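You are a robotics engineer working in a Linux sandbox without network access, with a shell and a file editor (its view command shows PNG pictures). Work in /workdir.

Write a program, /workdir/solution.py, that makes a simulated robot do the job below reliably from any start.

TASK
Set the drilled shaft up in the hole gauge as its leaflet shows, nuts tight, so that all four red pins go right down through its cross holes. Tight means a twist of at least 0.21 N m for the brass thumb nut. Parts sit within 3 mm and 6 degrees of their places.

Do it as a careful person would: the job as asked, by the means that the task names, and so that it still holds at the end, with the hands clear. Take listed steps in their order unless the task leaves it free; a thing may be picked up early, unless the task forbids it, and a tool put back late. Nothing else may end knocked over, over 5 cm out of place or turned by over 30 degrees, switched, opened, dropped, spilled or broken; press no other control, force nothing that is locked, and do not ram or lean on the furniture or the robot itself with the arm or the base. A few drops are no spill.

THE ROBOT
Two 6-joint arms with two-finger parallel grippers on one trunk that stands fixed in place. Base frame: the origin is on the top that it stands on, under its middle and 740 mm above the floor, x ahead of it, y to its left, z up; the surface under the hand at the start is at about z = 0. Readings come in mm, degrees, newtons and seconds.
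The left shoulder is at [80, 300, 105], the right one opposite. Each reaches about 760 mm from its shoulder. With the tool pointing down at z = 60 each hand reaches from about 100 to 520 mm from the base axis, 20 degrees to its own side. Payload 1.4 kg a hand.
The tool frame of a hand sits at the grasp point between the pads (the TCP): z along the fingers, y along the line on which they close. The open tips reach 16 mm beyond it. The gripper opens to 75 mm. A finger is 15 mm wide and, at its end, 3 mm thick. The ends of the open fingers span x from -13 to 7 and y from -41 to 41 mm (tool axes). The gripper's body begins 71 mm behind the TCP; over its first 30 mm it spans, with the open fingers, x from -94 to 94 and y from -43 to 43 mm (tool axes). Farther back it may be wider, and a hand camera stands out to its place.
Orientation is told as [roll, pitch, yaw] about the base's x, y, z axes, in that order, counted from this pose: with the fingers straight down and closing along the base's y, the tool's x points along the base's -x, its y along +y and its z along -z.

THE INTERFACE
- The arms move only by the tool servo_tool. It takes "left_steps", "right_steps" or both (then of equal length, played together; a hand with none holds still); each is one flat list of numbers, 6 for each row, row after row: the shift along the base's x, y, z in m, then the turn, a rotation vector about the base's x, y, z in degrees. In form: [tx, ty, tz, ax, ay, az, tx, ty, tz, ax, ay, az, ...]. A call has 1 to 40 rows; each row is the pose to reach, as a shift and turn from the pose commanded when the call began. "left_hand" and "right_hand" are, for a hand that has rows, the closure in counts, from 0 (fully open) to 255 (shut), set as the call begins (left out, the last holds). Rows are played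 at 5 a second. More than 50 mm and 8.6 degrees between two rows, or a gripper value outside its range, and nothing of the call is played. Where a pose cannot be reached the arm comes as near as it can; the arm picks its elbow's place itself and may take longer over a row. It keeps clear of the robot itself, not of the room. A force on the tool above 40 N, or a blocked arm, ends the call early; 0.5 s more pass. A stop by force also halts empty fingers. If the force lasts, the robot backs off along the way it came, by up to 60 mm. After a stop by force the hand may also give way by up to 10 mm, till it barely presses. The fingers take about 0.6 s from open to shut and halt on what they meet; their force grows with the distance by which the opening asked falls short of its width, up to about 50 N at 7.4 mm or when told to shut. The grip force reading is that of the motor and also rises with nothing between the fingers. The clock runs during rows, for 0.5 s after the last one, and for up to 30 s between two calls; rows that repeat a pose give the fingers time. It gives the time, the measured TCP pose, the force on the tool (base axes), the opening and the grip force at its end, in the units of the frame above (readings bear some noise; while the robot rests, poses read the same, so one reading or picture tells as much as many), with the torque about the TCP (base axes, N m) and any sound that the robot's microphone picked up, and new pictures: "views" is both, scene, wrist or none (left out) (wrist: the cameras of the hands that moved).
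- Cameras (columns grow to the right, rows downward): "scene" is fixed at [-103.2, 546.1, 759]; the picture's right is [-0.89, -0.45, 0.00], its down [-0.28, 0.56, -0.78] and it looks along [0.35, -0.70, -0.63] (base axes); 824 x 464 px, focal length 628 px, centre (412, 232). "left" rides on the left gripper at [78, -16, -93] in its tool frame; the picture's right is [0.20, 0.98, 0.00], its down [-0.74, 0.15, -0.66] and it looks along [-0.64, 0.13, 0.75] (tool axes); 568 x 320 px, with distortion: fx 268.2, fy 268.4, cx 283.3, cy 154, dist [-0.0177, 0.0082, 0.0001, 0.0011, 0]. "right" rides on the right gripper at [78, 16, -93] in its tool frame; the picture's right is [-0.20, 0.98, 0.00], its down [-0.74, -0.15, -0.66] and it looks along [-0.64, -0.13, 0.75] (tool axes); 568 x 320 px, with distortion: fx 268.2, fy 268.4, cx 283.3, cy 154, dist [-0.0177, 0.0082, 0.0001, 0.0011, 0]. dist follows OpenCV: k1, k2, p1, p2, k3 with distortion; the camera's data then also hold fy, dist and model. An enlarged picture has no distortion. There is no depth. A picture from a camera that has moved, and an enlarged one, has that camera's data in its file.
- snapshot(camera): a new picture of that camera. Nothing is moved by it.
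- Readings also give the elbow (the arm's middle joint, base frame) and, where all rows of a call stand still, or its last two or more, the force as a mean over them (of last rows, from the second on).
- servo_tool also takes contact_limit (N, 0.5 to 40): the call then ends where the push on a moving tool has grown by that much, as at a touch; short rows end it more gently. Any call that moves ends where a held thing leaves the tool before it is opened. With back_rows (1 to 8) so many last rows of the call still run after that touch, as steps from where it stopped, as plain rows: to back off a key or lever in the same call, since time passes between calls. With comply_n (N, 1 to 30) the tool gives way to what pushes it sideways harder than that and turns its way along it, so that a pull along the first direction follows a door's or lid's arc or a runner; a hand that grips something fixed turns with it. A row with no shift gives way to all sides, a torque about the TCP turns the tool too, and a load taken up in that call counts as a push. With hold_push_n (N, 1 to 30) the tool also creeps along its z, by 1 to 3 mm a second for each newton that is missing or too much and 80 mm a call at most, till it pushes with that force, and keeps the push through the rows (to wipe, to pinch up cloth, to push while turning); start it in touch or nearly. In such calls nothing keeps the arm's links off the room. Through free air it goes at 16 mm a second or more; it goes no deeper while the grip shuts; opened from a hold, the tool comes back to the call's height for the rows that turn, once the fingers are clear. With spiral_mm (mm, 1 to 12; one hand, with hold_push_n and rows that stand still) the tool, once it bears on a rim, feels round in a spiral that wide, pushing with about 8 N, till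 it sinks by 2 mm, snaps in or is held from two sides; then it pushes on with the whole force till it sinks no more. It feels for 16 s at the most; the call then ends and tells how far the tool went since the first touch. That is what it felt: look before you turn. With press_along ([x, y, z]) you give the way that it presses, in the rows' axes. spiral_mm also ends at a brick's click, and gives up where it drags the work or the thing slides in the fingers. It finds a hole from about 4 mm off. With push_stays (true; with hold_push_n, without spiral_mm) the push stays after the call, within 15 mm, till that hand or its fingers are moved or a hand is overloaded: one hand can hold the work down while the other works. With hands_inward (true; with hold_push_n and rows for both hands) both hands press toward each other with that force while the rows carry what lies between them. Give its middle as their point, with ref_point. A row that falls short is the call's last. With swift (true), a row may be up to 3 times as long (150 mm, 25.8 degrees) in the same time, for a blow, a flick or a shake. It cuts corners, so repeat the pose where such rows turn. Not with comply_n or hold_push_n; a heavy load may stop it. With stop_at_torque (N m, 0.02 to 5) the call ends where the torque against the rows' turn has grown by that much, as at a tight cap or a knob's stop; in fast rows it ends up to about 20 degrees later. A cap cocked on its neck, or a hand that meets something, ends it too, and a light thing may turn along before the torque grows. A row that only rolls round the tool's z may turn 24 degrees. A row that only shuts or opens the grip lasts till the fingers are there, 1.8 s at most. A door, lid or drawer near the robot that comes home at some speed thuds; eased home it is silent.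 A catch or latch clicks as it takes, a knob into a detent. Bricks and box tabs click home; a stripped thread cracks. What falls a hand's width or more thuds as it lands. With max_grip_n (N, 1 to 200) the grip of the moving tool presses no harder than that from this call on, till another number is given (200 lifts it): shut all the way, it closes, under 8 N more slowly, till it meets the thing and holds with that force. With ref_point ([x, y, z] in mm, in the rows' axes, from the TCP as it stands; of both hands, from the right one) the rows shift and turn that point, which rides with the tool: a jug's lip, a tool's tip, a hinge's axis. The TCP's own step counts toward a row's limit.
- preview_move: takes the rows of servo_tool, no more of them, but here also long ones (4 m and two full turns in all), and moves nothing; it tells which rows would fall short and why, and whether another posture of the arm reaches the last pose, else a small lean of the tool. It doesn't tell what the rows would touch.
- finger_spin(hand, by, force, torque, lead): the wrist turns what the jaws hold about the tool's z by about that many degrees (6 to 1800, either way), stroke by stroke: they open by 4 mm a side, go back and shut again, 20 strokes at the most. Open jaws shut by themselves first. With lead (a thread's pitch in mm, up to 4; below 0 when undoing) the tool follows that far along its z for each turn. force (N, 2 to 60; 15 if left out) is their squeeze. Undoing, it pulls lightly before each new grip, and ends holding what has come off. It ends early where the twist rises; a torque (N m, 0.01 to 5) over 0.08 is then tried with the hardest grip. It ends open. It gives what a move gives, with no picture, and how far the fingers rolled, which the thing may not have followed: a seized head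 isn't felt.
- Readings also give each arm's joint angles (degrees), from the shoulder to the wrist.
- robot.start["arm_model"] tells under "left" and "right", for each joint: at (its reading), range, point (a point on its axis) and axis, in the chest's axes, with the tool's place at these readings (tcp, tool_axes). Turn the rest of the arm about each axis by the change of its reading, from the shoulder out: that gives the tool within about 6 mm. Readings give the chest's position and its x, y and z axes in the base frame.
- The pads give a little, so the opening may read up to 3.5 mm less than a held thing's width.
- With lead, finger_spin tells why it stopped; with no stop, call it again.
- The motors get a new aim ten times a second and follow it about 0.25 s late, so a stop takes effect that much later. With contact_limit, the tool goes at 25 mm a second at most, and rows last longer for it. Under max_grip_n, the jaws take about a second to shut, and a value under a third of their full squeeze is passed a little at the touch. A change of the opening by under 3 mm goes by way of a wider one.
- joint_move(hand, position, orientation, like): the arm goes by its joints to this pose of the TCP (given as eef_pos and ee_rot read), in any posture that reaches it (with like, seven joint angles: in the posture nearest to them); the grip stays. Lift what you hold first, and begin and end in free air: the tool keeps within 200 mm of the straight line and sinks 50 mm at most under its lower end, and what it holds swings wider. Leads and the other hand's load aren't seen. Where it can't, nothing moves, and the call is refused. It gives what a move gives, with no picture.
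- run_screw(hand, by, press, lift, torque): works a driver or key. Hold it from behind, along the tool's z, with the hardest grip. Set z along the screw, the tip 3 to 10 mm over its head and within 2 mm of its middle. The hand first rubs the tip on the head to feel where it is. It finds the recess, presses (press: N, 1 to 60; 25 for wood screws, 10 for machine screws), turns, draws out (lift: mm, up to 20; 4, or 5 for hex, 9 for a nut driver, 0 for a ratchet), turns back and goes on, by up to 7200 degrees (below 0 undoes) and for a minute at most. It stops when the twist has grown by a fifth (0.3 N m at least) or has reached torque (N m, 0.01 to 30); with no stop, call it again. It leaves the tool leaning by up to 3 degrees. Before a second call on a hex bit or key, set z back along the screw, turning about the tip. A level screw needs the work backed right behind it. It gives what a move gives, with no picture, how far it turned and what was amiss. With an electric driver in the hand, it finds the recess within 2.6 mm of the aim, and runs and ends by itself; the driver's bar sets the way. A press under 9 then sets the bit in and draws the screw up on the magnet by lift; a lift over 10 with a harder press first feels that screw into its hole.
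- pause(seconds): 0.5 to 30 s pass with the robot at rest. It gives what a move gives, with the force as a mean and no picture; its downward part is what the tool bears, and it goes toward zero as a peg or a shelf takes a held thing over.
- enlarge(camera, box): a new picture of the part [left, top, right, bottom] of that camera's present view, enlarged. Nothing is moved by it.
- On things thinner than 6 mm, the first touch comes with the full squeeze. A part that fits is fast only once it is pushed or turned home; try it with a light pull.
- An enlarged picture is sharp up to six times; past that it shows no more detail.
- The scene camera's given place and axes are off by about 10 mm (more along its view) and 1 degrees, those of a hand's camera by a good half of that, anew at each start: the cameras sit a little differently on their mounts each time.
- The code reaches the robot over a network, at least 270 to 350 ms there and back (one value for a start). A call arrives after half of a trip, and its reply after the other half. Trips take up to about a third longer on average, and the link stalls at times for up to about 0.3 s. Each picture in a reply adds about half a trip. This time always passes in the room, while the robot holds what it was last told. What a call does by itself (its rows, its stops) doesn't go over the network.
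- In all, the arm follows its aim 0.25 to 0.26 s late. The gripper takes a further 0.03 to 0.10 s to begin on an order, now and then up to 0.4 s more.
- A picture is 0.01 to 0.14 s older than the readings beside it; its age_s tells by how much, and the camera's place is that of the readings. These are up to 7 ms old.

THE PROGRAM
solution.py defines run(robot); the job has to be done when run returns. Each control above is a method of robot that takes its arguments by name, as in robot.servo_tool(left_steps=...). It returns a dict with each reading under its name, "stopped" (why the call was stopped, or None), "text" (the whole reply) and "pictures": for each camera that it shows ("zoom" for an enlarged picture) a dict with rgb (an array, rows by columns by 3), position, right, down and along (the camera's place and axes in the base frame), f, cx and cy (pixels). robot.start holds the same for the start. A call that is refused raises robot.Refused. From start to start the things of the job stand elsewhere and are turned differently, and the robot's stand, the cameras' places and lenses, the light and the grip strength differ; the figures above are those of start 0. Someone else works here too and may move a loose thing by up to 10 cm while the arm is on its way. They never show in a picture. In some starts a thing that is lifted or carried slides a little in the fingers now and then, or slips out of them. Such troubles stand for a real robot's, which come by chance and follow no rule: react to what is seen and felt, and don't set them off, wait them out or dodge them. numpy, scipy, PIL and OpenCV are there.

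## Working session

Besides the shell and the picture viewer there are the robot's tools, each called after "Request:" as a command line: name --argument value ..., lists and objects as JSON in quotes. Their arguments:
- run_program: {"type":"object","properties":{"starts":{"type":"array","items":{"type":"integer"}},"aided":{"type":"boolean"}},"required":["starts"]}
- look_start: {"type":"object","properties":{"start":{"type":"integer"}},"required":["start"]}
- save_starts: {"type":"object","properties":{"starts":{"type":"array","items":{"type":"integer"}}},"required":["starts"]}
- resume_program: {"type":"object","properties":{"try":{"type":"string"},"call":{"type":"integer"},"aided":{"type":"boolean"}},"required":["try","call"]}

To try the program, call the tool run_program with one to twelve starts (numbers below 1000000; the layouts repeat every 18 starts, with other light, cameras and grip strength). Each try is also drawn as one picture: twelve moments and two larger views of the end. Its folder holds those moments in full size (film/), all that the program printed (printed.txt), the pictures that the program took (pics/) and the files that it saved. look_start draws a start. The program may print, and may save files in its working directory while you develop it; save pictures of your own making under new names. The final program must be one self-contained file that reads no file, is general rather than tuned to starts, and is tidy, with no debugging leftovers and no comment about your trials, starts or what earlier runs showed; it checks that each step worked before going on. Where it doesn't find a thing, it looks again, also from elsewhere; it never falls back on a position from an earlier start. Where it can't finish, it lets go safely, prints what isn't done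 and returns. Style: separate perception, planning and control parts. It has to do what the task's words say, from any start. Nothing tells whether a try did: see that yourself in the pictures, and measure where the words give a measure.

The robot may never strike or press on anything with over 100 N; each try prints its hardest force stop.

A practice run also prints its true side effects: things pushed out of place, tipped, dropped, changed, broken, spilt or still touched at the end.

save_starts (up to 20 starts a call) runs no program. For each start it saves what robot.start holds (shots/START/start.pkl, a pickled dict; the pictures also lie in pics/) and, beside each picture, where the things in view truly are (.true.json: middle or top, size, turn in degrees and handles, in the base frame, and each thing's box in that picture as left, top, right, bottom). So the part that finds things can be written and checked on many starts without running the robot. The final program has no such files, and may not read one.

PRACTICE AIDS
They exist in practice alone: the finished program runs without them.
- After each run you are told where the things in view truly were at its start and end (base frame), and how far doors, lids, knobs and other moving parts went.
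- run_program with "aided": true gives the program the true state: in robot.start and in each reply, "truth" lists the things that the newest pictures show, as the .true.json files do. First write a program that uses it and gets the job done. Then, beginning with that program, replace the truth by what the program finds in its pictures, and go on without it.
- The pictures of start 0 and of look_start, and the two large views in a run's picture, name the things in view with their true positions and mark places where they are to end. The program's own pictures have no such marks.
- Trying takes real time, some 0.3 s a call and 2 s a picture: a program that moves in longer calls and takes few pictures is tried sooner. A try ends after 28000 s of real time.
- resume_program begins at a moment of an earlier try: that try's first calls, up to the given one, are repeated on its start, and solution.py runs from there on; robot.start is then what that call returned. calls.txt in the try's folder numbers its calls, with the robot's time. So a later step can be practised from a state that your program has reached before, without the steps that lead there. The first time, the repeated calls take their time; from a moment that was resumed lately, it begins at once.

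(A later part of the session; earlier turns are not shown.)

```bash
cd /workdir/dev; cat src/60_control.py src/50_routes.py
```

```text
# ======================================================================================
# Control: one arm
# ======================================================================================

# The angle by which friction lets each joint rest off its command; the signs keep the TCP quiet.
SLACK = np.array([0.35, 0.7, -0.8, 0.5, 0.55, 0.4])
GRIP_FORCE = 60


class Trouble(Exception):
    """A step did not go as planned."""


class Deadlock(Exception):
    """Nothing more can be done for the job."""


class Stopped(Trouble):
    """The robot ended a move early."""


class Arm:
    """Moves one arm by motor angles, and shakes its joints free of friction where it must be exact."""

    def __init__(self, robot, side):
        self.robot, self.side, self.model = robot, side, ArmModel(side)
        self.cast = Picture(robot.start["pictures"][side]).colour_cast()
        self._take(robot.start)
        self.command = self.read
        self.lead = np.zeros(3)     # by which the robot's own aim lies beyond command, to make up for sag
        self.astray = False         # whether the last long move ended far from its goal
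        self.load = None            # pose of the held thing in the tool's frame

    def _take(self, reply):
        self.reply = reply
        angles = Rotation.from_euler("xyz", reply[self.side + "_ee_rot"], degrees=True)
        self.read = pose(reply[self.side + "_eef_pos"], angles.as_matrix() @ DOWN)
        self.joints = np.array(reply[self.side + "_joint angles"], float)[[0, 1, 3, 4, 5, 6]]
        exact = solve_joints(self.side, self.read)
        if exact is not None and np.abs(exact - self.joints).max() < 0.3:
            self.joints = exact
        self.opening = reply[self.side + "_gripper_width"]

    @property
    def tool(self):
        return self.model.tool(self.joints)

    @property
    def aim(self):
        """The commanded motor angles, kept off the ends of their ranges."""
        joints = solve_joints(self.side, self.command)
        return within_range(self.joints if joints is None else joints)

    def reach(self, tool):
        joints = leaning(self.model, tool)
        if joints is None:
            raise Trouble("the %s arm cannot reach %s" % (self.side, tool[:3, 3].round()))
        return joints

    def play(self, postures, opening=None, look=False, **options):
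        """Plays one row for each posture."""
        if opening is not None:
            options[self.side + "_hand"] = int(np.clip(round((75.2 - opening) / 0.2955), 0, 255))
        for first in range(0, len(postures), 40):
            tools = [tool_pose(self.side, joints) for joints in postures[first:first + 40]]
            rows = [np.r_[(tool - self.command)[:3, 3] / 1000, turn_vector(tool[:3, :3] @ self.command[:3, :3].T)]
                    for tool in tools]
            if look and first + 40 >= len(postures):
                options["views"] = "wrist"
            try:
                self._take(self.robot.servo_tool(**{self.side + "_steps": np.ravel(rows).tolist()}, **options))
            except self.robot.Refused as refusal:
                raise Trouble("a move was refused: %s" % refusal) from refusal
            self.command = tools[-1]
            shortfall = "".join(str(note) for key, note in self.reply.items() if "out of reach" in key)
            if shortfall or self.reply["stopped"]:
                self.resume(shortfall)
            trace('play', self, len(rows), options)  #DEV
            if self.reply["stopped"]:
                raise Stopped("the %s arm was %s" % (self.side, self.reply["stopped"]))
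            if shortfall:
                trace('short', shortfall, self.joints)  #DEV
                raise Trouble("the %s arm fell short of a pose" % self.side)

    def resume(self, shortfall=""):
        """Takes the command to be where the arm stands, but for a joint that the robot has sent to its end."""
        joints = self.joints.copy()
        for number in re.findall(r"joint ([1-6]) at its end", shortfall):
            k = int(number) - 1
            joints[k] = min(JOINT_LOW[k], JOINT_HIGH[k], key=lambda end: abs(end - joints[k]))
        self.command = tool_pose(self.side, joints) @ inverse(tool_pose(self.side, self.joints)) @ self.read
        self.lead = np.zeros(3)

    def timed(self, leg, pace):
        """Postures along a leg, at most pace mm apart, that begin and end gently."""
        dense = np.vstack([np.linspace(a, b, 4)[:-1] for a, b in zip(leg, leg[1:])] + [leg[-1]])
        tools = [tool_pose(self.side, joints) for joints in dense]
        moves = [as_move(inverse(a) @ b) for a, b in zip(tools, tools[1:])]
        effort = np.r_[0, np.cumsum([max(norm(m[:3]) / pace, norm(m[3:]) / 7.5) + 1e-6 for m in moves])]
        count = int(1.3 * effort[-1]) + 1
        shares = np.arange(1, count + 1) / count
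        eased = effort[-1] * (shares - 0.3 * np.sin(2 * np.pi * shares) / (2 * np.pi))
        return list(np.column_stack([np.interp(eased, effort, column) for column in dense.T]))

    def follow(self, legs, pace=40, **options):
        """Moves through free air; an arm that twice ends far off has its command elsewhere than it is thought to be."""
        legs = [[self.aim] + list(legs[0])] + list(legs[1:])
        postures = [joints for leg in legs for joints in self.timed(leg, pace)]
        self.play(postures + postures[-1:] * 2, **options)
        before, self.astray = self.astray, norm(self.read[:3, 3] - self.command[:3, 3]) > 18
        if self.astray:
            if before:
                self.resume()
            raise Trouble("the %s arm did not get where it was sent" % self.side)

    def glide(self, tool, pace=2.0, strength=1.3, fade=4, **options):
        """Goes straight to a tool pose, pace mm a row, with a shaking that then fades."""
        start = self.model.tool(self.aim)
        change = as_move(inverse(start) @ tool)
        count = 1 + int(max(norm(change[:3]) / pace, norm(change[3:]) / 2))
        postures = [self.reach(blend(start, tool, (i + 1) / count)) for i in range(count)]
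        strengths = np.r_[[strength] * count, np.linspace(strength, 0.8, fade), 0]
        postures += postures[-1:] * (fade + 1)
        signs = (-1) ** np.arange(len(postures))[::-1]
        self.play(list(postures + np.outer(signs * strengths, SLACK)), **options)

    def settle(self, tool, pace=4.0, **options):
        """Comes to rest exactly at a tool pose in free air, and takes what is left over into account."""
        self.glide(tool, pace, 2.2, 9, **options)
        lead = self.lead + 0.7 * (self.command[:3, 3] - self.read[:3, 3])
        if norm(lead) < 8:
            self.command, self.lead = blend(self.command, self.read, 0.7), lead

    def stir(self, tool, radius):
        """Goes round a tool pose in a level spiral, out and in again, with shaking."""
        shares = np.linspace(0, 1, 24)
        postures = [self.reach(shifted(tool, rot_z(900 * share) @ X * radius * np.sin(np.pi * share)))
                    for share in shares]
        self.play(list(postures + np.outer(1.3 * (-1) ** np.arange(len(shares)), SLACK)))

    def draw_away(self, tool, *manner, **options):
        """Glides toward a tool pose as far as the arm reaches."""
        start = self.model.tool(self.aim)
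        for share in (1, 0.7, 0.4):
            if straight(self.model, start, blend(start, tool, share), 2):
                return self.glide(blend(start, tool, share), *manner, **options)

    def back_off(self, **options):
        self.draw_away(self.model.tool(self.aim) @ pose(-STAND_OFF * Z), 6, 1.0, 1, **options)

    def rise(self, height, **options):
        self.draw_away(shifted(self.model.tool(self.aim), height * Z), 4, **options)

    def grip(self, opening):
        self.play([self.aim] * 3, opening=opening, max_grip_n=GRIP_FORCE)

    def view(self):
        """What the hand's camera shows now."""
        def enlarge(box):
            return Picture(self.robot.enlarge(camera=self.side, box=box)["pictures"]["zoom"], self.cast)

        pictures = self.reply.get("pictures") or {}
        if self.side not in pictures:
            pictures = self.robot.snapshot(camera=self.side)["pictures"]
        return View(Picture(pictures[self.side], self.cast), self.model, self.joints, self.opening, enlarge)


# ======================================================================================
# Planning: free space, routes and viewpoints
# ======================================================================================

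MARGIN = 3.0        # kept from the ends of the joints' ranges
INWARD = 80.0       # turned farther than this by its first joint, an arm comes close to the mast
CLIMB_COST = 0.03   # the clearance that a way must gain for each millimetre that it goes higher
HUB = np.array([-5.0, 100, 70, 90, 0])      # the arm drawn in and high, whatever the first joint's angle
PARK = np.r_[-35, HUB]
FREE_SPOTS = [(0, -0.22, 1), (0, -0.36, 1), (0.5, -0.25, 1), (-0.5, -0.25, 1)]     # lines of sight past the fingers


class Obstacles:
    """The table and boxes with rounded upright edges, each given as (pose, half sizes, radius)."""

    def __init__(self, boxes):
        backs = np.array([inverse(box[0]) for box in boxes])
        self.turns, self.shifts = backs[:, :3, :3].transpose(0, 2, 1), backs[:, None, :3, 3]
        self.radii = np.array([[box[2]] for box in boxes], float)
        self.cores = np.array([[box[1]] for box in boxes], float) - self.radii[..., None] * (1, 1, 0)

    def _distances(self, points, chosen=slice(None)):
        gaps = np.abs(points @ self.turns[chosen] + self.shifts[chosen]) - self.cores[chosen]
        x, y, z = gaps[..., 0], gaps[..., 1], gaps[..., 2]
        flat = np.hypot(np.maximum(x, 0), np.maximum(y, 0)) + np.minimum(np.maximum(x, y), 0) - self.radii[chosen]
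        return np.hypot(np.maximum(flat, 0), np.maximum(z, 0)) + np.minimum(np.maximum(flat, z), 0)

    def gaps(self, spheres, table=0.0):
        """The gaps, up to 40, from the spheres to the table (taken as lying at that height) and to each box."""
        middle = spheres[:, :3].mean(0)
        size = (np.linalg.norm(spheres[:, :3] - middle, axis=1) + spheres[:, 3]).max()
        gaps = self._distances(middle[None])[:, 0] - size
        near = gaps < 40
        if near.any():
            gaps[near] = (self._distances(spheres[:, :3], near) - spheres[:, 3]).min(1)
        return np.minimum(np.r_[(spheres[:, 2] - spheres[:, 3]).min() - table, gaps], 40)

    def clearance(self, spheres, table=0.0):
        return float(self.gaps(spheres, table).min())


def upright_box(low, high, radius=0.0, frame=np.eye(4)):
    low, high = np.array(low, float), np.array(high, float)
    return frame @ pose((low + high) / 2), (high - low) / 2, radius


ROBOT_BOXES = [upright_box((22, -402, 0), (98, -198, 20)), upright_box((22, 198, 0), (98, 402, 20)),
               upright_box((-55, -55, 0), (55, 55, 30), 55)]
UNKNOWN_LAYER = upright_box((60, -900, 0), (480, 900, 60))


def obstacles_of(bench, without=None, extra=()):
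    """The known things, the leaflets behind the gauge, and the other kit to its left unless a thing lies on that."""
    frame = bench.frame
    kit = [upright_box((-900, -130, 0), (-294, 130, 40), 0, frame),
           upright_box((-340, 75, 0), (-302, 115, 100), 0, frame),
           upright_box((-900, -130, 0), (-400, 130, 145), 0, frame)]
    kit = [box for box in kit if not without or Obstacles([box]).clearance(np.r_[without.middle, 0][None], -99) > 5]
    leaflets = upright_box((-900, 0, 0), (300, 30, 330), 0, frame @ pose(186 * Y, rot_x(-25)))
    boxes = [box for thing in bench.things if thing is not without for box in thing.boxes]
    return Obstacles(ROBOT_BOXES + [leaflets] + kit + bench.rest + boxes + list(extra))


def within_range(joints):
    return np.clip(joints, JOINT_LOW + MARGIN - 1, joint_tops(joints) - MARGIN + 1)


def leaning(model, tool):
    """Motor angles for a tool pose, leant outward about the TCP as far as the arm's reach asks.

    The roll, which leaning does not help, may fall a little short.
    """
    axis = unit(np.cross(tool[:3, 3] - model.foot, Z))
    for lean in itertools.chain(np.arange(0, 6, 0.5), range(6, 60, 3)):
        joints = model.joints(pose(tool[:3, 3], turn(lean * axis) @ tool[:3, :3]))
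        if joints is not None and np.all(np.abs(within_range(joints) - joints) <= (0, 0, 0, 0, 0, 3)):
            return within_range(joints)
    return None


def straight(model, start, goal, step=10.0):
    """Motor angles along the straight way between two tool poses; None if it leaves the reach."""
    count = 1 + int(norm(goal[:3, 3] - start[:3, 3]) / step)
    postures = [leaning(model, blend(start, goal, (i + 1) / count)) for i in range(count)]
    return None if any(joints is None for joints in postures) else postures


def arch(model, start, goal, spare_room):
    """The room to spare, and legs of motor angles that go up, across and down no higher than need be."""
    ends = [model.tool(joints) for joints in (start, goal)]
    best, most, merit = [], -np.inf, -np.inf
    for height in (0, 70, 85, 100, 115, 130, 145, 160, 200, 250, 300):
        if merit >= -CLIMB_COST * height:
            break
        climbs = [straight(model, end, shifted(end, (height - end[2, 3]) * Z), 20) if height > end[2, 3] + 5 else []
                  for end in ends]
        if any(climb is None for climb in climbs) or (height and not any(climbs)):
            continue
        up, down = [start] + climbs[0], climbs[1][::-1] + [goal]
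        across = list(np.linspace(up[-1], down[0], 2 + int(np.abs((up[-1] - down[0]) * (3, 3, 3, 2, 2, 1)).max() / 9)))
        spare = min(0, *map(spare_room, up[1:] + across + down[:-1]))
        if spare - CLIMB_COST * height > merit:
            best, most, merit = [leg for leg in (up, across, down) if len(leg) > 1], spare, spare - CLIMB_COST * height
    return most, best


def via_postures(start, goal):
    """High postures by way of which an arm may get from one posture to another; the plainest first."""
    for shoulder, wrist in itertools.product((0, 20), (0, 0.5, 1)):
        for share in (0.5, 0, 1):
            mixed, hub = start + share * (goal - start), np.r_[0, HUB] + shoulder * np.array([0, 1, -1.5, 0.5, 0, 0])
            yield np.r_[np.clip(mixed[0], -90, 70), hub[1:3], (hub + wrist * (mixed - hub))[3:]]


def route(model, start, goal, obstacles, carried):
    """Legs of motor angles to a goal; None if there is no room.

    The way keeps well clear of each obstacle, but for the stretch near an end that is itself close to it.
    """
    ends = np.array([model.tool(joints)[:3, 3] for joints in (start, goal)])
    rooms = np.array([model.gaps(joints, carried, obstacles) for joints in (start, goal)])
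    ample, least = np.r_[14, [25] * (rooms.shape[1] - 1)], np.minimum(rooms.min(0) - 2, 2)

    def spare_room(joints):
        gaps = model.gaps(joints, carried, obstacles)
        distances = np.linalg.norm(ends - model.tool(joints)[:3, 3], axis=1, keepdims=True)
        wanted = np.minimum((rooms + 0.25 * distances).min(0), ample)
        return -np.inf if np.any(gaps < least) else (gaps - wanted).min() + 2

    spare, legs = arch(model, start, goal, spare_room)
    for tried, via in enumerate(via_postures(start, goal)):
        if spare > -6 - tried:
            break
        (first, there), (second, on) = arch(model, start, via, spare_room), arch(model, via, goal, spare_room)
        if min(first, second) > spare:
            spare, legs = min(first, second), there + on
    trace('route', spare, tried + 1)  #DEV
    return legs or None


def viewpoints(model, target, distance, spot=FREE_SPOTS[0]):
    """Motor angles, with the line of sight, that bring a point to a spot of the picture."""
    azimuth = rot_z(heading(target - model.foot))
    for pitch, lean, yaw in itertools.product(range(-60, 31, 15), range(-45, 46, 15), range(-120, 121, 30)):
        rotation = azimuth @ rot_y(pitch) @ rot_x(lean) @ rot_z(yaw) @ DOWN
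        sight = rotation @ model.mount[:3, :3] @ unit(spot)
        if sight[2] < -0.55:
            joints = model.joints(pose(target - distance * sight - rotation @ model.mount[:3, 3], rotation), MARGIN + 2)
            if joints is not None and joints[0] < INWARD:
                yield joints, sight


def best_viewpoint(model, points, distance, obstacles, start, shunned=()):
    """A steep view of all of some points, or else of their middle, along another line than the shunned ones."""
    def cost(candidate):
        joints, sight = candidate
        return (angle_between(sight, -Z) + 0.08 * np.abs(joints - start).sum()
                + 2 * sum(max(0, 35 - angle_between(sight, other)) for other in shunned))

    def shows_all(joints):
        near = carry(inverse(model.tool(joints)), points)
        seen = carry(inverse(model.mount), near)
        in_frame = np.all(np.abs(seen[:, :2]) < seen[:, 2:] * (0.98, 0.53))
        return in_frame and not fingers.hides(model.mount[:3, 3], near, 2).any()

    hand, fingers = hand_spheres(OPEN), finger_cover(OPEN)
    for partly, further, spot in itertools.product((False, True), (0, 40, -40, 100, -80), FREE_SPOTS):
        for joints, sight in sorted(viewpoints(model, np.mean(points, axis=0), distance + further, spot), key=cost):
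            if (partly or shows_all(joints)) and model.room(joints, hand, obstacles) > 20:
                return joints, sight
    return None, None


def varied_viewpoints(model, target, obstacles, start, count):
    """Postures as unlike each other as may be that all show a point, in a short order."""
    hand = hand_spheres(OPEN)
    free = []
    for distance in (210, 290, 370, 450):
        if distance < 300 or len(free) < 12 * count:
            free += [joints for joints, _ in viewpoints(model, target, distance)
                     if abs(joints[4] - 90) < 40 and model.room(joints, hand, obstacles) > 20]
    if len(free) < count:
        return free
    free = np.array(free)
    scaled = free * (2, 1, 1, 1, 1.3, 0.6)
    picked = [int(np.abs(free - start).sum(1).argmin())]
    while len(picked) < count:
        picked.append(int(np.linalg.norm(scaled[:, None] - scaled[picked], axis=2).min(1).argmax()))
    tour = [start]
    while picked:
        picked.sort(key=lambda i: -np.abs(free[i] - tour[-1]).max())
        tour.append(free[picked.pop()])
    return tour[1:]


def next_look(bench, foot):
    """The points to look at next for what is missing."""
    def fresh(points):
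        return 0.4 ** sum(np.linalg.norm((points - point)[..., :2], axis=-1) < 35 for point, _ in bench.looks)

    def handy(points):
        return np.where(np.linalg.norm((points - foot)[..., :2], axis=-1) < 400, 1, 0.5)

    unseen = cv2.GaussianBlur(bench.unseen, (0, 0), 3.5, borderType=cv2.BORDER_CONSTANT)
    worth = unseen * fresh(bench.cells) * handy(bench.cells)
    choices = [(worth.max(), bench.cells.reshape(-1, 1, 3)[worth.argmax()])]
    for merit, kind, outline in bench.hints:
        heart = outline.mean(0)
        if bench.missing(kind) and not bench.taken(heart, kind):
            choices.append((merit * fresh(heart) * handy(heart), outline))
    return max(choices, key=lambda choice: choice[0])[1]
```

```bash
cd /workdir/dev; cat src/55_plan.py src/00_head.py src/10_geometry.py
```

```text
# ======================================================================================
# Planning: which hand takes which part by which grip
# ======================================================================================

STAND_OFF = 45.0        # the hand comes and goes along its fingers from this far
HOVER = 5.0             # gap under a part while it is lined up with its seat
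LIFT = 12.0             # a part that stands free is taken straight up this far
RELAY_COST = 45.0
NUT_OPENING = 48.0

# A way to hold a part at one place: its awkwardness, the part's pose and how wide the fingers may open.
Hold = namedtuple("Hold", "cost pose opening")
# One carry of a thing; seat is None where it is only set down to be gripped anew, or pushed by a grip of no width.
Move = namedtuple("Move", "cost side thing grip take put seat")


def sight_cost(model, tool, target, obstacles):
    """A penalty for a flat or a barred line of sight from the hand's camera to a point."""
    eye = carry(tool, model.mount[:3, 3])
    line = np.linspace(eye, target + 30 * unit(eye - target), 12)
    return max(0, angle_between(target - eye, -Z) - 60) + 30 * (obstacles.clearance(np.c_[line, [5] * 12]) < 0)


def rate_hold(model, kind, place, grip, obstacles, rise, exact=False):
    """The Hold of a part at a place, from which it can go straight up by rise; None if there is none.

    Unless the place must be met exactly, the fingers may at worst graze what lies next to it.
    """
    tool = place @ grip.tool
    if tool[2, 2] > -0.3 or abs(tool[2, 1]) > 0.72:
        return None
    postures = [model.joints(frame, MARGIN) for frame in (tool, shifted(tool, rise * Z))]
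    if any(joints is None for joints in postures):
        return None
    way = [postures[0]] + [leaning(model, tool @ pose(-back * Z)) for back in (12, 26, STAND_OFF)]
    if any(joints is None for joints in way):
        return None
    strain = (0.25 * angle_between(tool[:3, 2], -Z) + 30 * abs(tool[2, 1]) + 0.1 * abs(postures[0][5])
              + 0.15 * abs(postures[0][4] - 90) + max(0, 15 - min(map(joint_margin, postures)))
              + max(0, postures[0][0] - INWARD)
              + sight_cost(model, tool, carry(place, kind.heart), obstacles) * (1 if exact else 0.4))
    for setback in model.setbacks:
        change = as_move(inverse(setback) @ tool)
        strain += 70 * max(0, 1 - norm(change / (40, 40, 40, 35, 35, 35)))
    holds, floor = [], min(0, carry(place, kind.shape.corners)[:, 2].min())
    for gap in (10, 6, 3.5) if grip.width else (0,):
        hand = hand_spheres(grip.width + 2 * gap)
        if (carry(tool, hand[:, :3])[:, 2] - hand[:, 3]).min() < floor - 1:
            continue
        gaps = np.min([model.gaps(joints, hand, obstacles, -12) for joints in way], axis=0)
        room = gaps.min()
        if gaps[0] > 0 and room > (1 if exact else -6):
            cost = strain + 1.5 * (10 - gap) + 3 * max(0, 8 - room) + 15 * max(0, 1 - room) + 4 * max(0, 12 - gaps[0])
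            holds.append(Hold(cost, place, grip.width + 2 * gap))
        if not -16 < room < 8:
            break
    return min(holds, key=lambda hold: hold.cost, default=None)


def holds_at(models, kind, place, obstacles, rise, keys=None, exact=False):
    """The best Hold at a place for each (side, grip) that has one."""
    best = {}
    for side, grip in itertools.product(models, kind.grips) if keys is None else keys:
        holds = [rate_hold(models[side], kind, place @ twin, grip, obstacles, rise, exact) for twin in kind.twins]
        if any(holds):
            best[side, grip] = min(filter(None, holds), key=lambda hold: hold.cost)
    return best


def seat_holds(models, frame, seat, obstacles):
    """The Holds in which a part can be brought into a seat."""
    keys, holds = list(itertools.product(models, seat.kind.grips)), {}
    for change, penalty in [(pose(), 0)] + seat.kind.makeshifts:
        rise = seat.entry + HOVER - change[2, 3]
        found = holds_at(models, seat.kind, frame @ seat.pose @ change, obstacles, rise, keys, True)
        holds.update({key: hold._replace(cost=hold.cost + penalty) for key, hold in found.items()})
        keys = [key for key in keys if key not in holds]
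    return holds


def occupant(bench, seat):
    """The loose part that stands in or on a seat without being home; or None."""
    return next((thing for thing in bench.spares(seat.kind) if misfit(seat, bench.in_gauge(thing))[0] < 8), None)


def lift_height(bench, thing):
    """How far a thing must go straight up to be free of what it stands in."""
    for seat in SEATS:
        if occupant(bench, seat) is thing:
            return max(seat.entry + HOVER - misfit(seat, bench.in_gauge(thing))[1], 6)
    return 36 if thing.kind is PIN and thing.pose[2, 2] > 0.9 else LIFT


def best_move(thing, takes, puts, seat):
    moves = [Move(takes[side, grip].cost + put.cost + grip.cost, side, thing, grip, takes[side, grip], put, seat)
             for (side, grip), put in puts.items() if (side, grip) in takes]
    return min(moves, key=lambda move: move.cost, default=None)


def outdated(move, leeway=1):
    """Whether a thing has turned out to lie too far from where a move was planned for."""
    return norm(as_move(inverse(move.take.pose) @ move.thing.pose) / (9, 9, 9, 22, 22, 22)) > leeway


def free_spots(bench, thing, feet):
    """Points of the table with room for a thing, well within reach of some arms' feet; the best first."""
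    obstacles = obstacles_of(bench, thing)
    points = level_grid(*bench.area, 25, 5).reshape(-1, 3)
    radius = min(thing.kind.size, 40)
    costs = np.array([max(abs(norm((point - foot)[:2]) - 280) for foot in feet) + 0.1 * norm(point - thing.middle)
                      - 4 * obstacles.clearance(np.r_[point, radius + 15][None], -99) for point in points])
    spots = []
    for point in points[np.argsort(costs)]:
        if all(norm(point - spot) > 60 for spot in spots) and obstacles.clearance(np.r_[point, radius][None], -99) > 8:
            spots.append(point * (1, 1, 0))
    return spots


def table_poses(kind, spot):
    """The ways in which a part can be left on the table at a spot."""
    lies = {VEE: VEE.lies, PIN: PIN.lies[1:], NUT: NUT.lies[:2] + NUT.lies[3:]}
    if kind in lies:
        return [pose(spot) @ place for lie in lies[kind] for place in lie.poses]
    return [pose(spot + (5 * Z if kind is SHAFT else 0), rot_z(yaw)) for yaw in range(0, 180, 30)]


def has_room(obstacles, kind, place):
    return obstacles.clearance(kind.spheres_at(place), -99) > 8


def plan_relay(models, bench, thing, takes, puts):
    """The first of the moves that bring a thing to its seat by one stop on the table, or else by two; or None."""
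    def cost(start, end):
        move = best_move(thing, start, end, None)
        return move.cost + RELAY_COST if move else np.inf

    kind, obstacles, relays = thing.kind, obstacles_of(bench, thing), []
    first, last = (models[min(holds, key=lambda key: holds[key].cost)[0]].foot for holds in (takes, puts))
    choices = [free_spots(bench, thing, feet) for feet in ([first, last], [last], [first])]
    spots = list(dict.fromkeys(tuple(spot) for row in zip(*choices) for spot in row))
    for keys, most in ((list({**takes, **puts}), 12), (None, 6)):
        stops = []
        for tried, spot in enumerate(spots[:most]):
            if relays and tried >= 3:
                break
            stops += [holds_at(models, kind, place, obstacles, LIFT, keys)
                      for place in table_poses(kind, np.array(spot)) if has_room(obstacles, kind, place)]
            onward = [cost(stop, puts) for stop in stops]
            if keys is None:
                onward = [min(cost(stop, other) + rest for other, rest in zip(stops, onward)) for stop in stops]
            moves = [(best_move(thing, takes, stop, None), rest) for stop, rest in zip(stops, onward) if rest < np.inf]
            relays = [move._replace(cost=move.cost + rest) for move, rest in moves if move]
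        if relays:
            return min(relays, key=lambda move: move.cost)
    return None


def push_starts(thing, way):
    """Points just behind a thing from which fingertips can push it one way; those in line with its heart first."""
    spheres, beside = thing.kind.spheres_at(thing.pose), np.cross(Z, way)
    starts = [sphere[:3] - (sphere[3] + 10) * way + (3 - sphere[3]) * Z + share * sphere[3] * beside
              for sphere in spheres if sphere[3] > 4 for share in (0, 0.6, -0.6)]
    clear = [start for start in starts
             if (np.linalg.norm((spheres[:, :3] - start)[:, :2], axis=1) - spheres[:, 3]).min() > 7]
    return sorted(clear, key=lambda start: abs((start - thing.heart) @ beside))


def touching(point):
    """Tool poses, upright and tilted, with the shut fingertips down at a point."""
    angles = [(0, 0, roll) for roll in range(0, 360, 30)]
    for azimuth, tilt, roll in angles + list(itertools.product(range(0, 360, 30), (20, 50), range(0, 360, 90))):
        rotation = rot_z(azimuth) @ rot_y(tilt) @ rot_z(roll) @ DOWN
        tips = FINGER_TIP @ rotation.T
        yield pose(point - np.r_[tips[:, :2].mean(0), tips[:, 2].min() - 3 * abs(rotation[2, 1])], rotation)


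def plan_push(models, thing, obstacles, shift):
    """The best Move that pushes a thing as near its heart as there is room for; or None."""
    hand, path = hand_spheres(0), np.linspace(0 * Z, shift, 12)
    for start in push_starts(thing, unit(shift)):
        if obstacles.clearance(np.c_[start + path + 3 * Z, [3] * len(path)]) < 1:
            continue
        moves = []
        for tool, (side, model) in itertools.product(touching(start), models.items()):
            grip = Grip(inverse(thing.pose) @ tool, 0, 0)
            take = rate_hold(model, thing.kind, thing.pose, grip, obstacles, LIFT, True)
            put = take and rate_hold(model, thing.kind, shifted(thing.pose, shift), grip, obstacles, LIFT, True)
            sweep = (np.c_[carry(tool, hand[:, :3]) + step, hand[:, 3]] for step in path)
            if put and all(obstacles.clearance(spheres) > 0 for spheres in sweep):
                moves.append(Move(take.cost + put.cost, side, thing, grip, take, put, None))
        if moves:
            return min(moves, key=lambda move: move.cost)
    return None


def plan_shove(models, bench, thing):
    """A push that takes a hemmed-in thing to where it is easier to grip; or None."""
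    def awkwardness(shift):
        holds = holds_at(models, kind, shifted(thing.pose, shift), obstacles, LIFT)
        return min((hold.cost for hold in holds.values()), default=np.inf)

    def crowding(shift):
        return -obstacles.clearance(kind.spheres_at(shifted(thing.pose, shift)), -99)

    kind, obstacles, pushes = thing.kind, obstacles_of(bench, thing), []
    follows = 0.5 if kind.size > 50 else 1      # a long thing turns, and its middle goes half as far
    for yaw, length in itertools.product(range(0, 360, 15), (35, 70)):
        way = rot_z(yaw) @ X
        shift = follows * (length - 8) * way
        if max(crowding(shift), crowding(shift / 2)) < max(crowding(0 * Z), 0) + 3:
            pushes.append((awkwardness(shift) + 0.3 * length, length * way))
    present = awkwardness(0 * Z)
    pushes = sorted((push for push in pushes if push[0] < present), key=lambda push: push[0])
    return next(filter(None, (plan_push(models, thing, obstacles, shift) for _, shift in pushes)), None)


def plan_move(models, bench, seats):
    """The best next move toward filling one of some like seats; or None.

    A part that lies on the gauge goes first, else the one that is hardest to bring in.
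    """
    spares = bench.spares(seats[0].kind)
    astray = next((thing for thing in spares if np.all(np.abs(bench.in_gauge(thing)[:2, 3]) < (135, 55))), None)
    obstacles = obstacles_of(bench, astray)
    puts = [(seat, seat_holds(models, bench.frame, seat, obstacles)) for seat in seats
            if occupant(bench, seat) in (None, astray)]
    any_put = {}
    for key, hold in sorted((item for _, holds in puts for item in holds.items()), key=lambda item: -item[1].cost):
        any_put[key] = hold
    moves = []
    for thing in [astray] if astray else spares:
        takes = holds_at(models, thing.kind, thing.pose, obstacles_of(bench, thing), lift_height(bench, thing))
        options = list(filter(None, (best_move(thing, takes, holds, seat) for seat, holds in puts)))
        if takes and any_put and not any(move.cost < 110 for move in options):
            options += filter(None, [plan_relay(models, bench, thing, takes, any_put)])
        free = lift_height(bench, thing) == LIFT
        shove = plan_shove(models, bench, thing) if free and (thing.hemmed_in or not options) else None
        if shove or options:
            moves.append(shove or min(options, key=lambda move: move.cost))
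    return max(moves, key=lambda move: move.cost, default=None)


def plan_put_aside(model, bench, grip, rotation):
    """A Hold that leaves the held thing on the table, upright as at a rotation; or None."""
    kind, obstacles = bench.held.kind, obstacles_of(bench)
    tips = carry(grip.tool, hand_spheres(grip.width)[:, :3])
    lowest = (np.vstack([kind.shape.corners, tips]) @ rotation[2]).min()
    for spot in free_spots(bench, bench.held, [model.foot]):
        places = [pose(spot - lowest * Z, rot_z(yaw) @ rotation) for yaw in range(0, 360, 30)]
        holds = [rate_hold(model, kind, place, grip, obstacles, LIFT)
                 for place in places if has_room(obstacles, kind, place)]
        if any(holds):
            return min(filter(None, holds), key=lambda hold: hold.cost)
    return None


def nut_tool(frame, seat, yaw, height):
    """The tool's pose that grips a nut from above on its stud."""
    return frame @ seat.pose @ pose(height * Z, rot_z(yaw)) @ NUT.grips[0].tool


def plan_strokes(models, bench, seat):
    """The side whose hand can roll farthest about a stud, and the yaws at which a stroke begins and ends."""
    obstacles, hand = obstacles_of(bench, occupant(bench, seat)), hand_spheres(NUT_OPENING)
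    best = (None, 0, 0)
    for side, model in models.items():
        last = None
        for yaw in range(-360, 360, 5):
            postures = [model.joints(nut_tool(bench.frame, seat, yaw, height), MARGIN + 1) for height in (-2, 12)]
            if any(joints is None for joints in postures) or model.room(postures[1], hand, obstacles) < 3:
                last = None
                continue
            last = yaw if last is None else last
            if yaw - last > best[1] - best[2]:
                best = (side, yaw, last)
    return best
"""Sets the drilled shaft up in the hole gauge, in the order of its leaflet.

Lengths are in mm and angles in degrees, unless a name says otherwise. A pose is a 4 x 4 matrix.
"""
import copy
import functools
import itertools
import re
from collections import Counter, namedtuple

import cv2
import numpy as np
from scipy.optimize import least_squares
from scipy.spatial import ConvexHull
from scipy.spatial.transform import Rotation

cv2.setNumThreads(1)

TRACE = []  #DEV
def trace(*a):  #DEV
    for f in TRACE: f(*a)  #DEV

# ======================================================================================
# Geometry and kinematics
# ======================================================================================

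X, Y, Z = np.eye(3)
DOWN = np.diag([-1.0, 1.0, -1.0])       # tool axes with the fingers straight down
JOINT_LOW = np.array([-148.0, -88.0, 22.0, -88.0, 2.0, -118.0])     # the elbow is kept from going straight
JOINT_HIGH = np.array([173.0, 118.0, 175.0, 88.0, 178.0, 118.0])
SIDE = {"right": 1, "left": -1}


def rot_x(angle):
    c, s = np.cos(np.radians(angle)), np.sin(np.radians(angle))
    return np.array([[1, 0, 0], [0, c, -s], [0, s, c]])


def rot_y(angle):
    c, s = np.cos(np.radians(angle)), np.sin(np.radians(angle))
    return np.array([[c, 0, s], [0, 1, 0], [-s, 0, c]])


def rot_z(angle):
    c, s = np.cos(np.radians(angle)), np.sin(np.radians(angle))
    return np.array([[c, -s, 0], [s, c, 0], [0, 0, 1]])


def turn(vector):
    """The rotation matrix of a rotation vector."""
    return cv2.Rodrigues(np.radians(np.asarray(vector, float)))[0]


def turn_vector(rotation):
    return Rotation.from_matrix(rotation).as_rotvec(degrees=True)


def unit(vector):
    vector = np.asarray(vector, float)
    return vector / np.maximum(np.linalg.norm(vector, axis=-1, keepdims=True), 1e-12)


def norm(vector):
    return float(np.linalg.norm(vector))


def ramp(value, low, high):
    return np.clip((value - low) / (high - low), 0, 1)


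def angle_between(a, b):
    return float(np.degrees(np.arccos(np.clip(unit(a) @ unit(b), -1, 1))))


def heading(vector):
    return float(np.degrees(np.arctan2(vector[1], vector[0])))


def pose(position=(0, 0, 0), rotation=None):
    result = np.eye(4)
    result[:3, 3] = position
    if rotation is not None:
        result[:3, :3] = rotation
    return result


def inverse(frame):
    return pose(-frame[:3, :3].T @ frame[:3, 3], frame[:3, :3].T)


def carry(frame, points):
    """Points given in a frame, as seen from that frame's parent."""
    return np.asarray(points, float) @ frame[:3, :3].T + frame[:3, 3]


def shifted(frame, shift):
    return pose(shift) @ frame


def small_move(move):
    """The pose of six numbers: a shift, then a rotation vector."""
    return pose(move[:3], turn(move[3:]))


def as_move(frame):
    return np.r_[frame[:3, 3], turn_vector(frame[:3, :3])]


def blend(a, b, share):
    change = turn_vector(b[:3, :3] @ a[:3, :3].T)
    return pose(a[:3, 3] + share * (b[:3, 3] - a[:3, 3]), turn(share * change) @ a[:3, :3])


def spread(shift, angle, frame=None):
    """Covariance of a small move with these deviations along and about the axes of frame."""
    result = np.diag(np.r_[np.broadcast_to(shift, 3), np.broadcast_to(angle, 3)] ** 2.0)
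    return result if frame is None else carry_spread(frame, result)


def carry_spread(frame, covariance):
    """A covariance of small moves of frame, told in the axes of that frame's parent."""
    rotation, (x, y, z) = frame[:3, :3], np.radians(frame[:3, 3])
    adjoint = np.zeros((6, 6))
    adjoint[:3, :3] = adjoint[3:, 3:] = rotation
    adjoint[:3, 3:] = np.array([[0, -z, y], [z, 0, -x], [-y, x, 0]]) @ rotation
    return adjoint @ covariance @ adjoint.T


def line_distances(points, a, b):
    shares = np.clip((points - a) @ (b - a) / norm(b - a) ** 2, 0, 1)
    return np.linalg.norm(points - a - np.multiply.outer(shares, b - a), axis=-1)


def arm_frames(side, joints):
    """Poses of the shoulder, the elbow, the wrist's two joints and the tool."""
    sign = SIDE[side]
    rotation = rot_z(sign * joints[0])
    position = np.array([60.0, -300.0 * sign, 105.0]) + 20 * rotation[:, 0]
    frames = []
    for step, link in ((rot_y(joints[1]), (0, 0, 264)), (rot_y(joints[2] - 90), (245, 0, 60)),
                       (rot_y(joints[3] - 90), (0, 0, -74)),
                       (rot_x(sign * (90 - joints[4])) @ rot_z(-sign * joints[5]), (-44, 0, -166.3))):
        rotation = rotation @ step
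        frames.append(pose(position, rotation))
        position = position + rotation @ link
    return frames + [pose(position, rotation @ DOWN)]


def tool_pose(side, joints):
    return arm_frames(side, joints)[-1]


def solve_joints(side, tool):
    """The six joint angles for a tool pose, elbow up; None where the arm is too short."""
    sign = SIDE[side]
    wrist = carry(tool, (-44, 0, -166.3)) - (60, -300 * sign, 105)
    base = heading(wrist)
    m = rot_z(-base) @ tool[:3, :3] @ DOWN
    pitch, lean, roll = np.degrees([np.arctan2(m[0, 2], m[2, 2]), -np.arcsin(np.clip(m[1, 2], -1, 1)),
                                    np.arctan2(m[1, 0], m[1, 1])])
    ahead, _, up = rot_z(-base) @ wrist - 20 * X + rot_y(pitch) @ (74 * Z)
    upper, fore = 264.0, np.hypot(245, 60)
    cosine = (ahead ** 2 + up ** 2 - upper ** 2 - fore ** 2) / (2 * upper * fore)
    if abs(cosine) > 1:
        return None
    bend = np.arccos(cosine)
    shoulder = np.degrees(np.arctan2(ahead, up) - np.arctan2(fore * np.sin(bend), upper + fore * cosine))
    elbow = np.degrees(bend + np.arctan2(60, 245))
    return np.array([sign * base, shoulder, elbow, pitch - shoulder - elbow + 180, 90 - sign * lean, -sign * roll])


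def joint_tops(joints):
    """The upper ends of the joints' ranges; the wrist gives less on an outstretched arm."""
    return np.r_[JOINT_HIGH[:3], min(JOINT_HIGH[3], joints[2] + 44), JOINT_HIGH[4:]]


def joint_margin(joints):
    return float(min((joints - JOINT_LOW).min(), (joint_tops(joints) - joints).min()))
```

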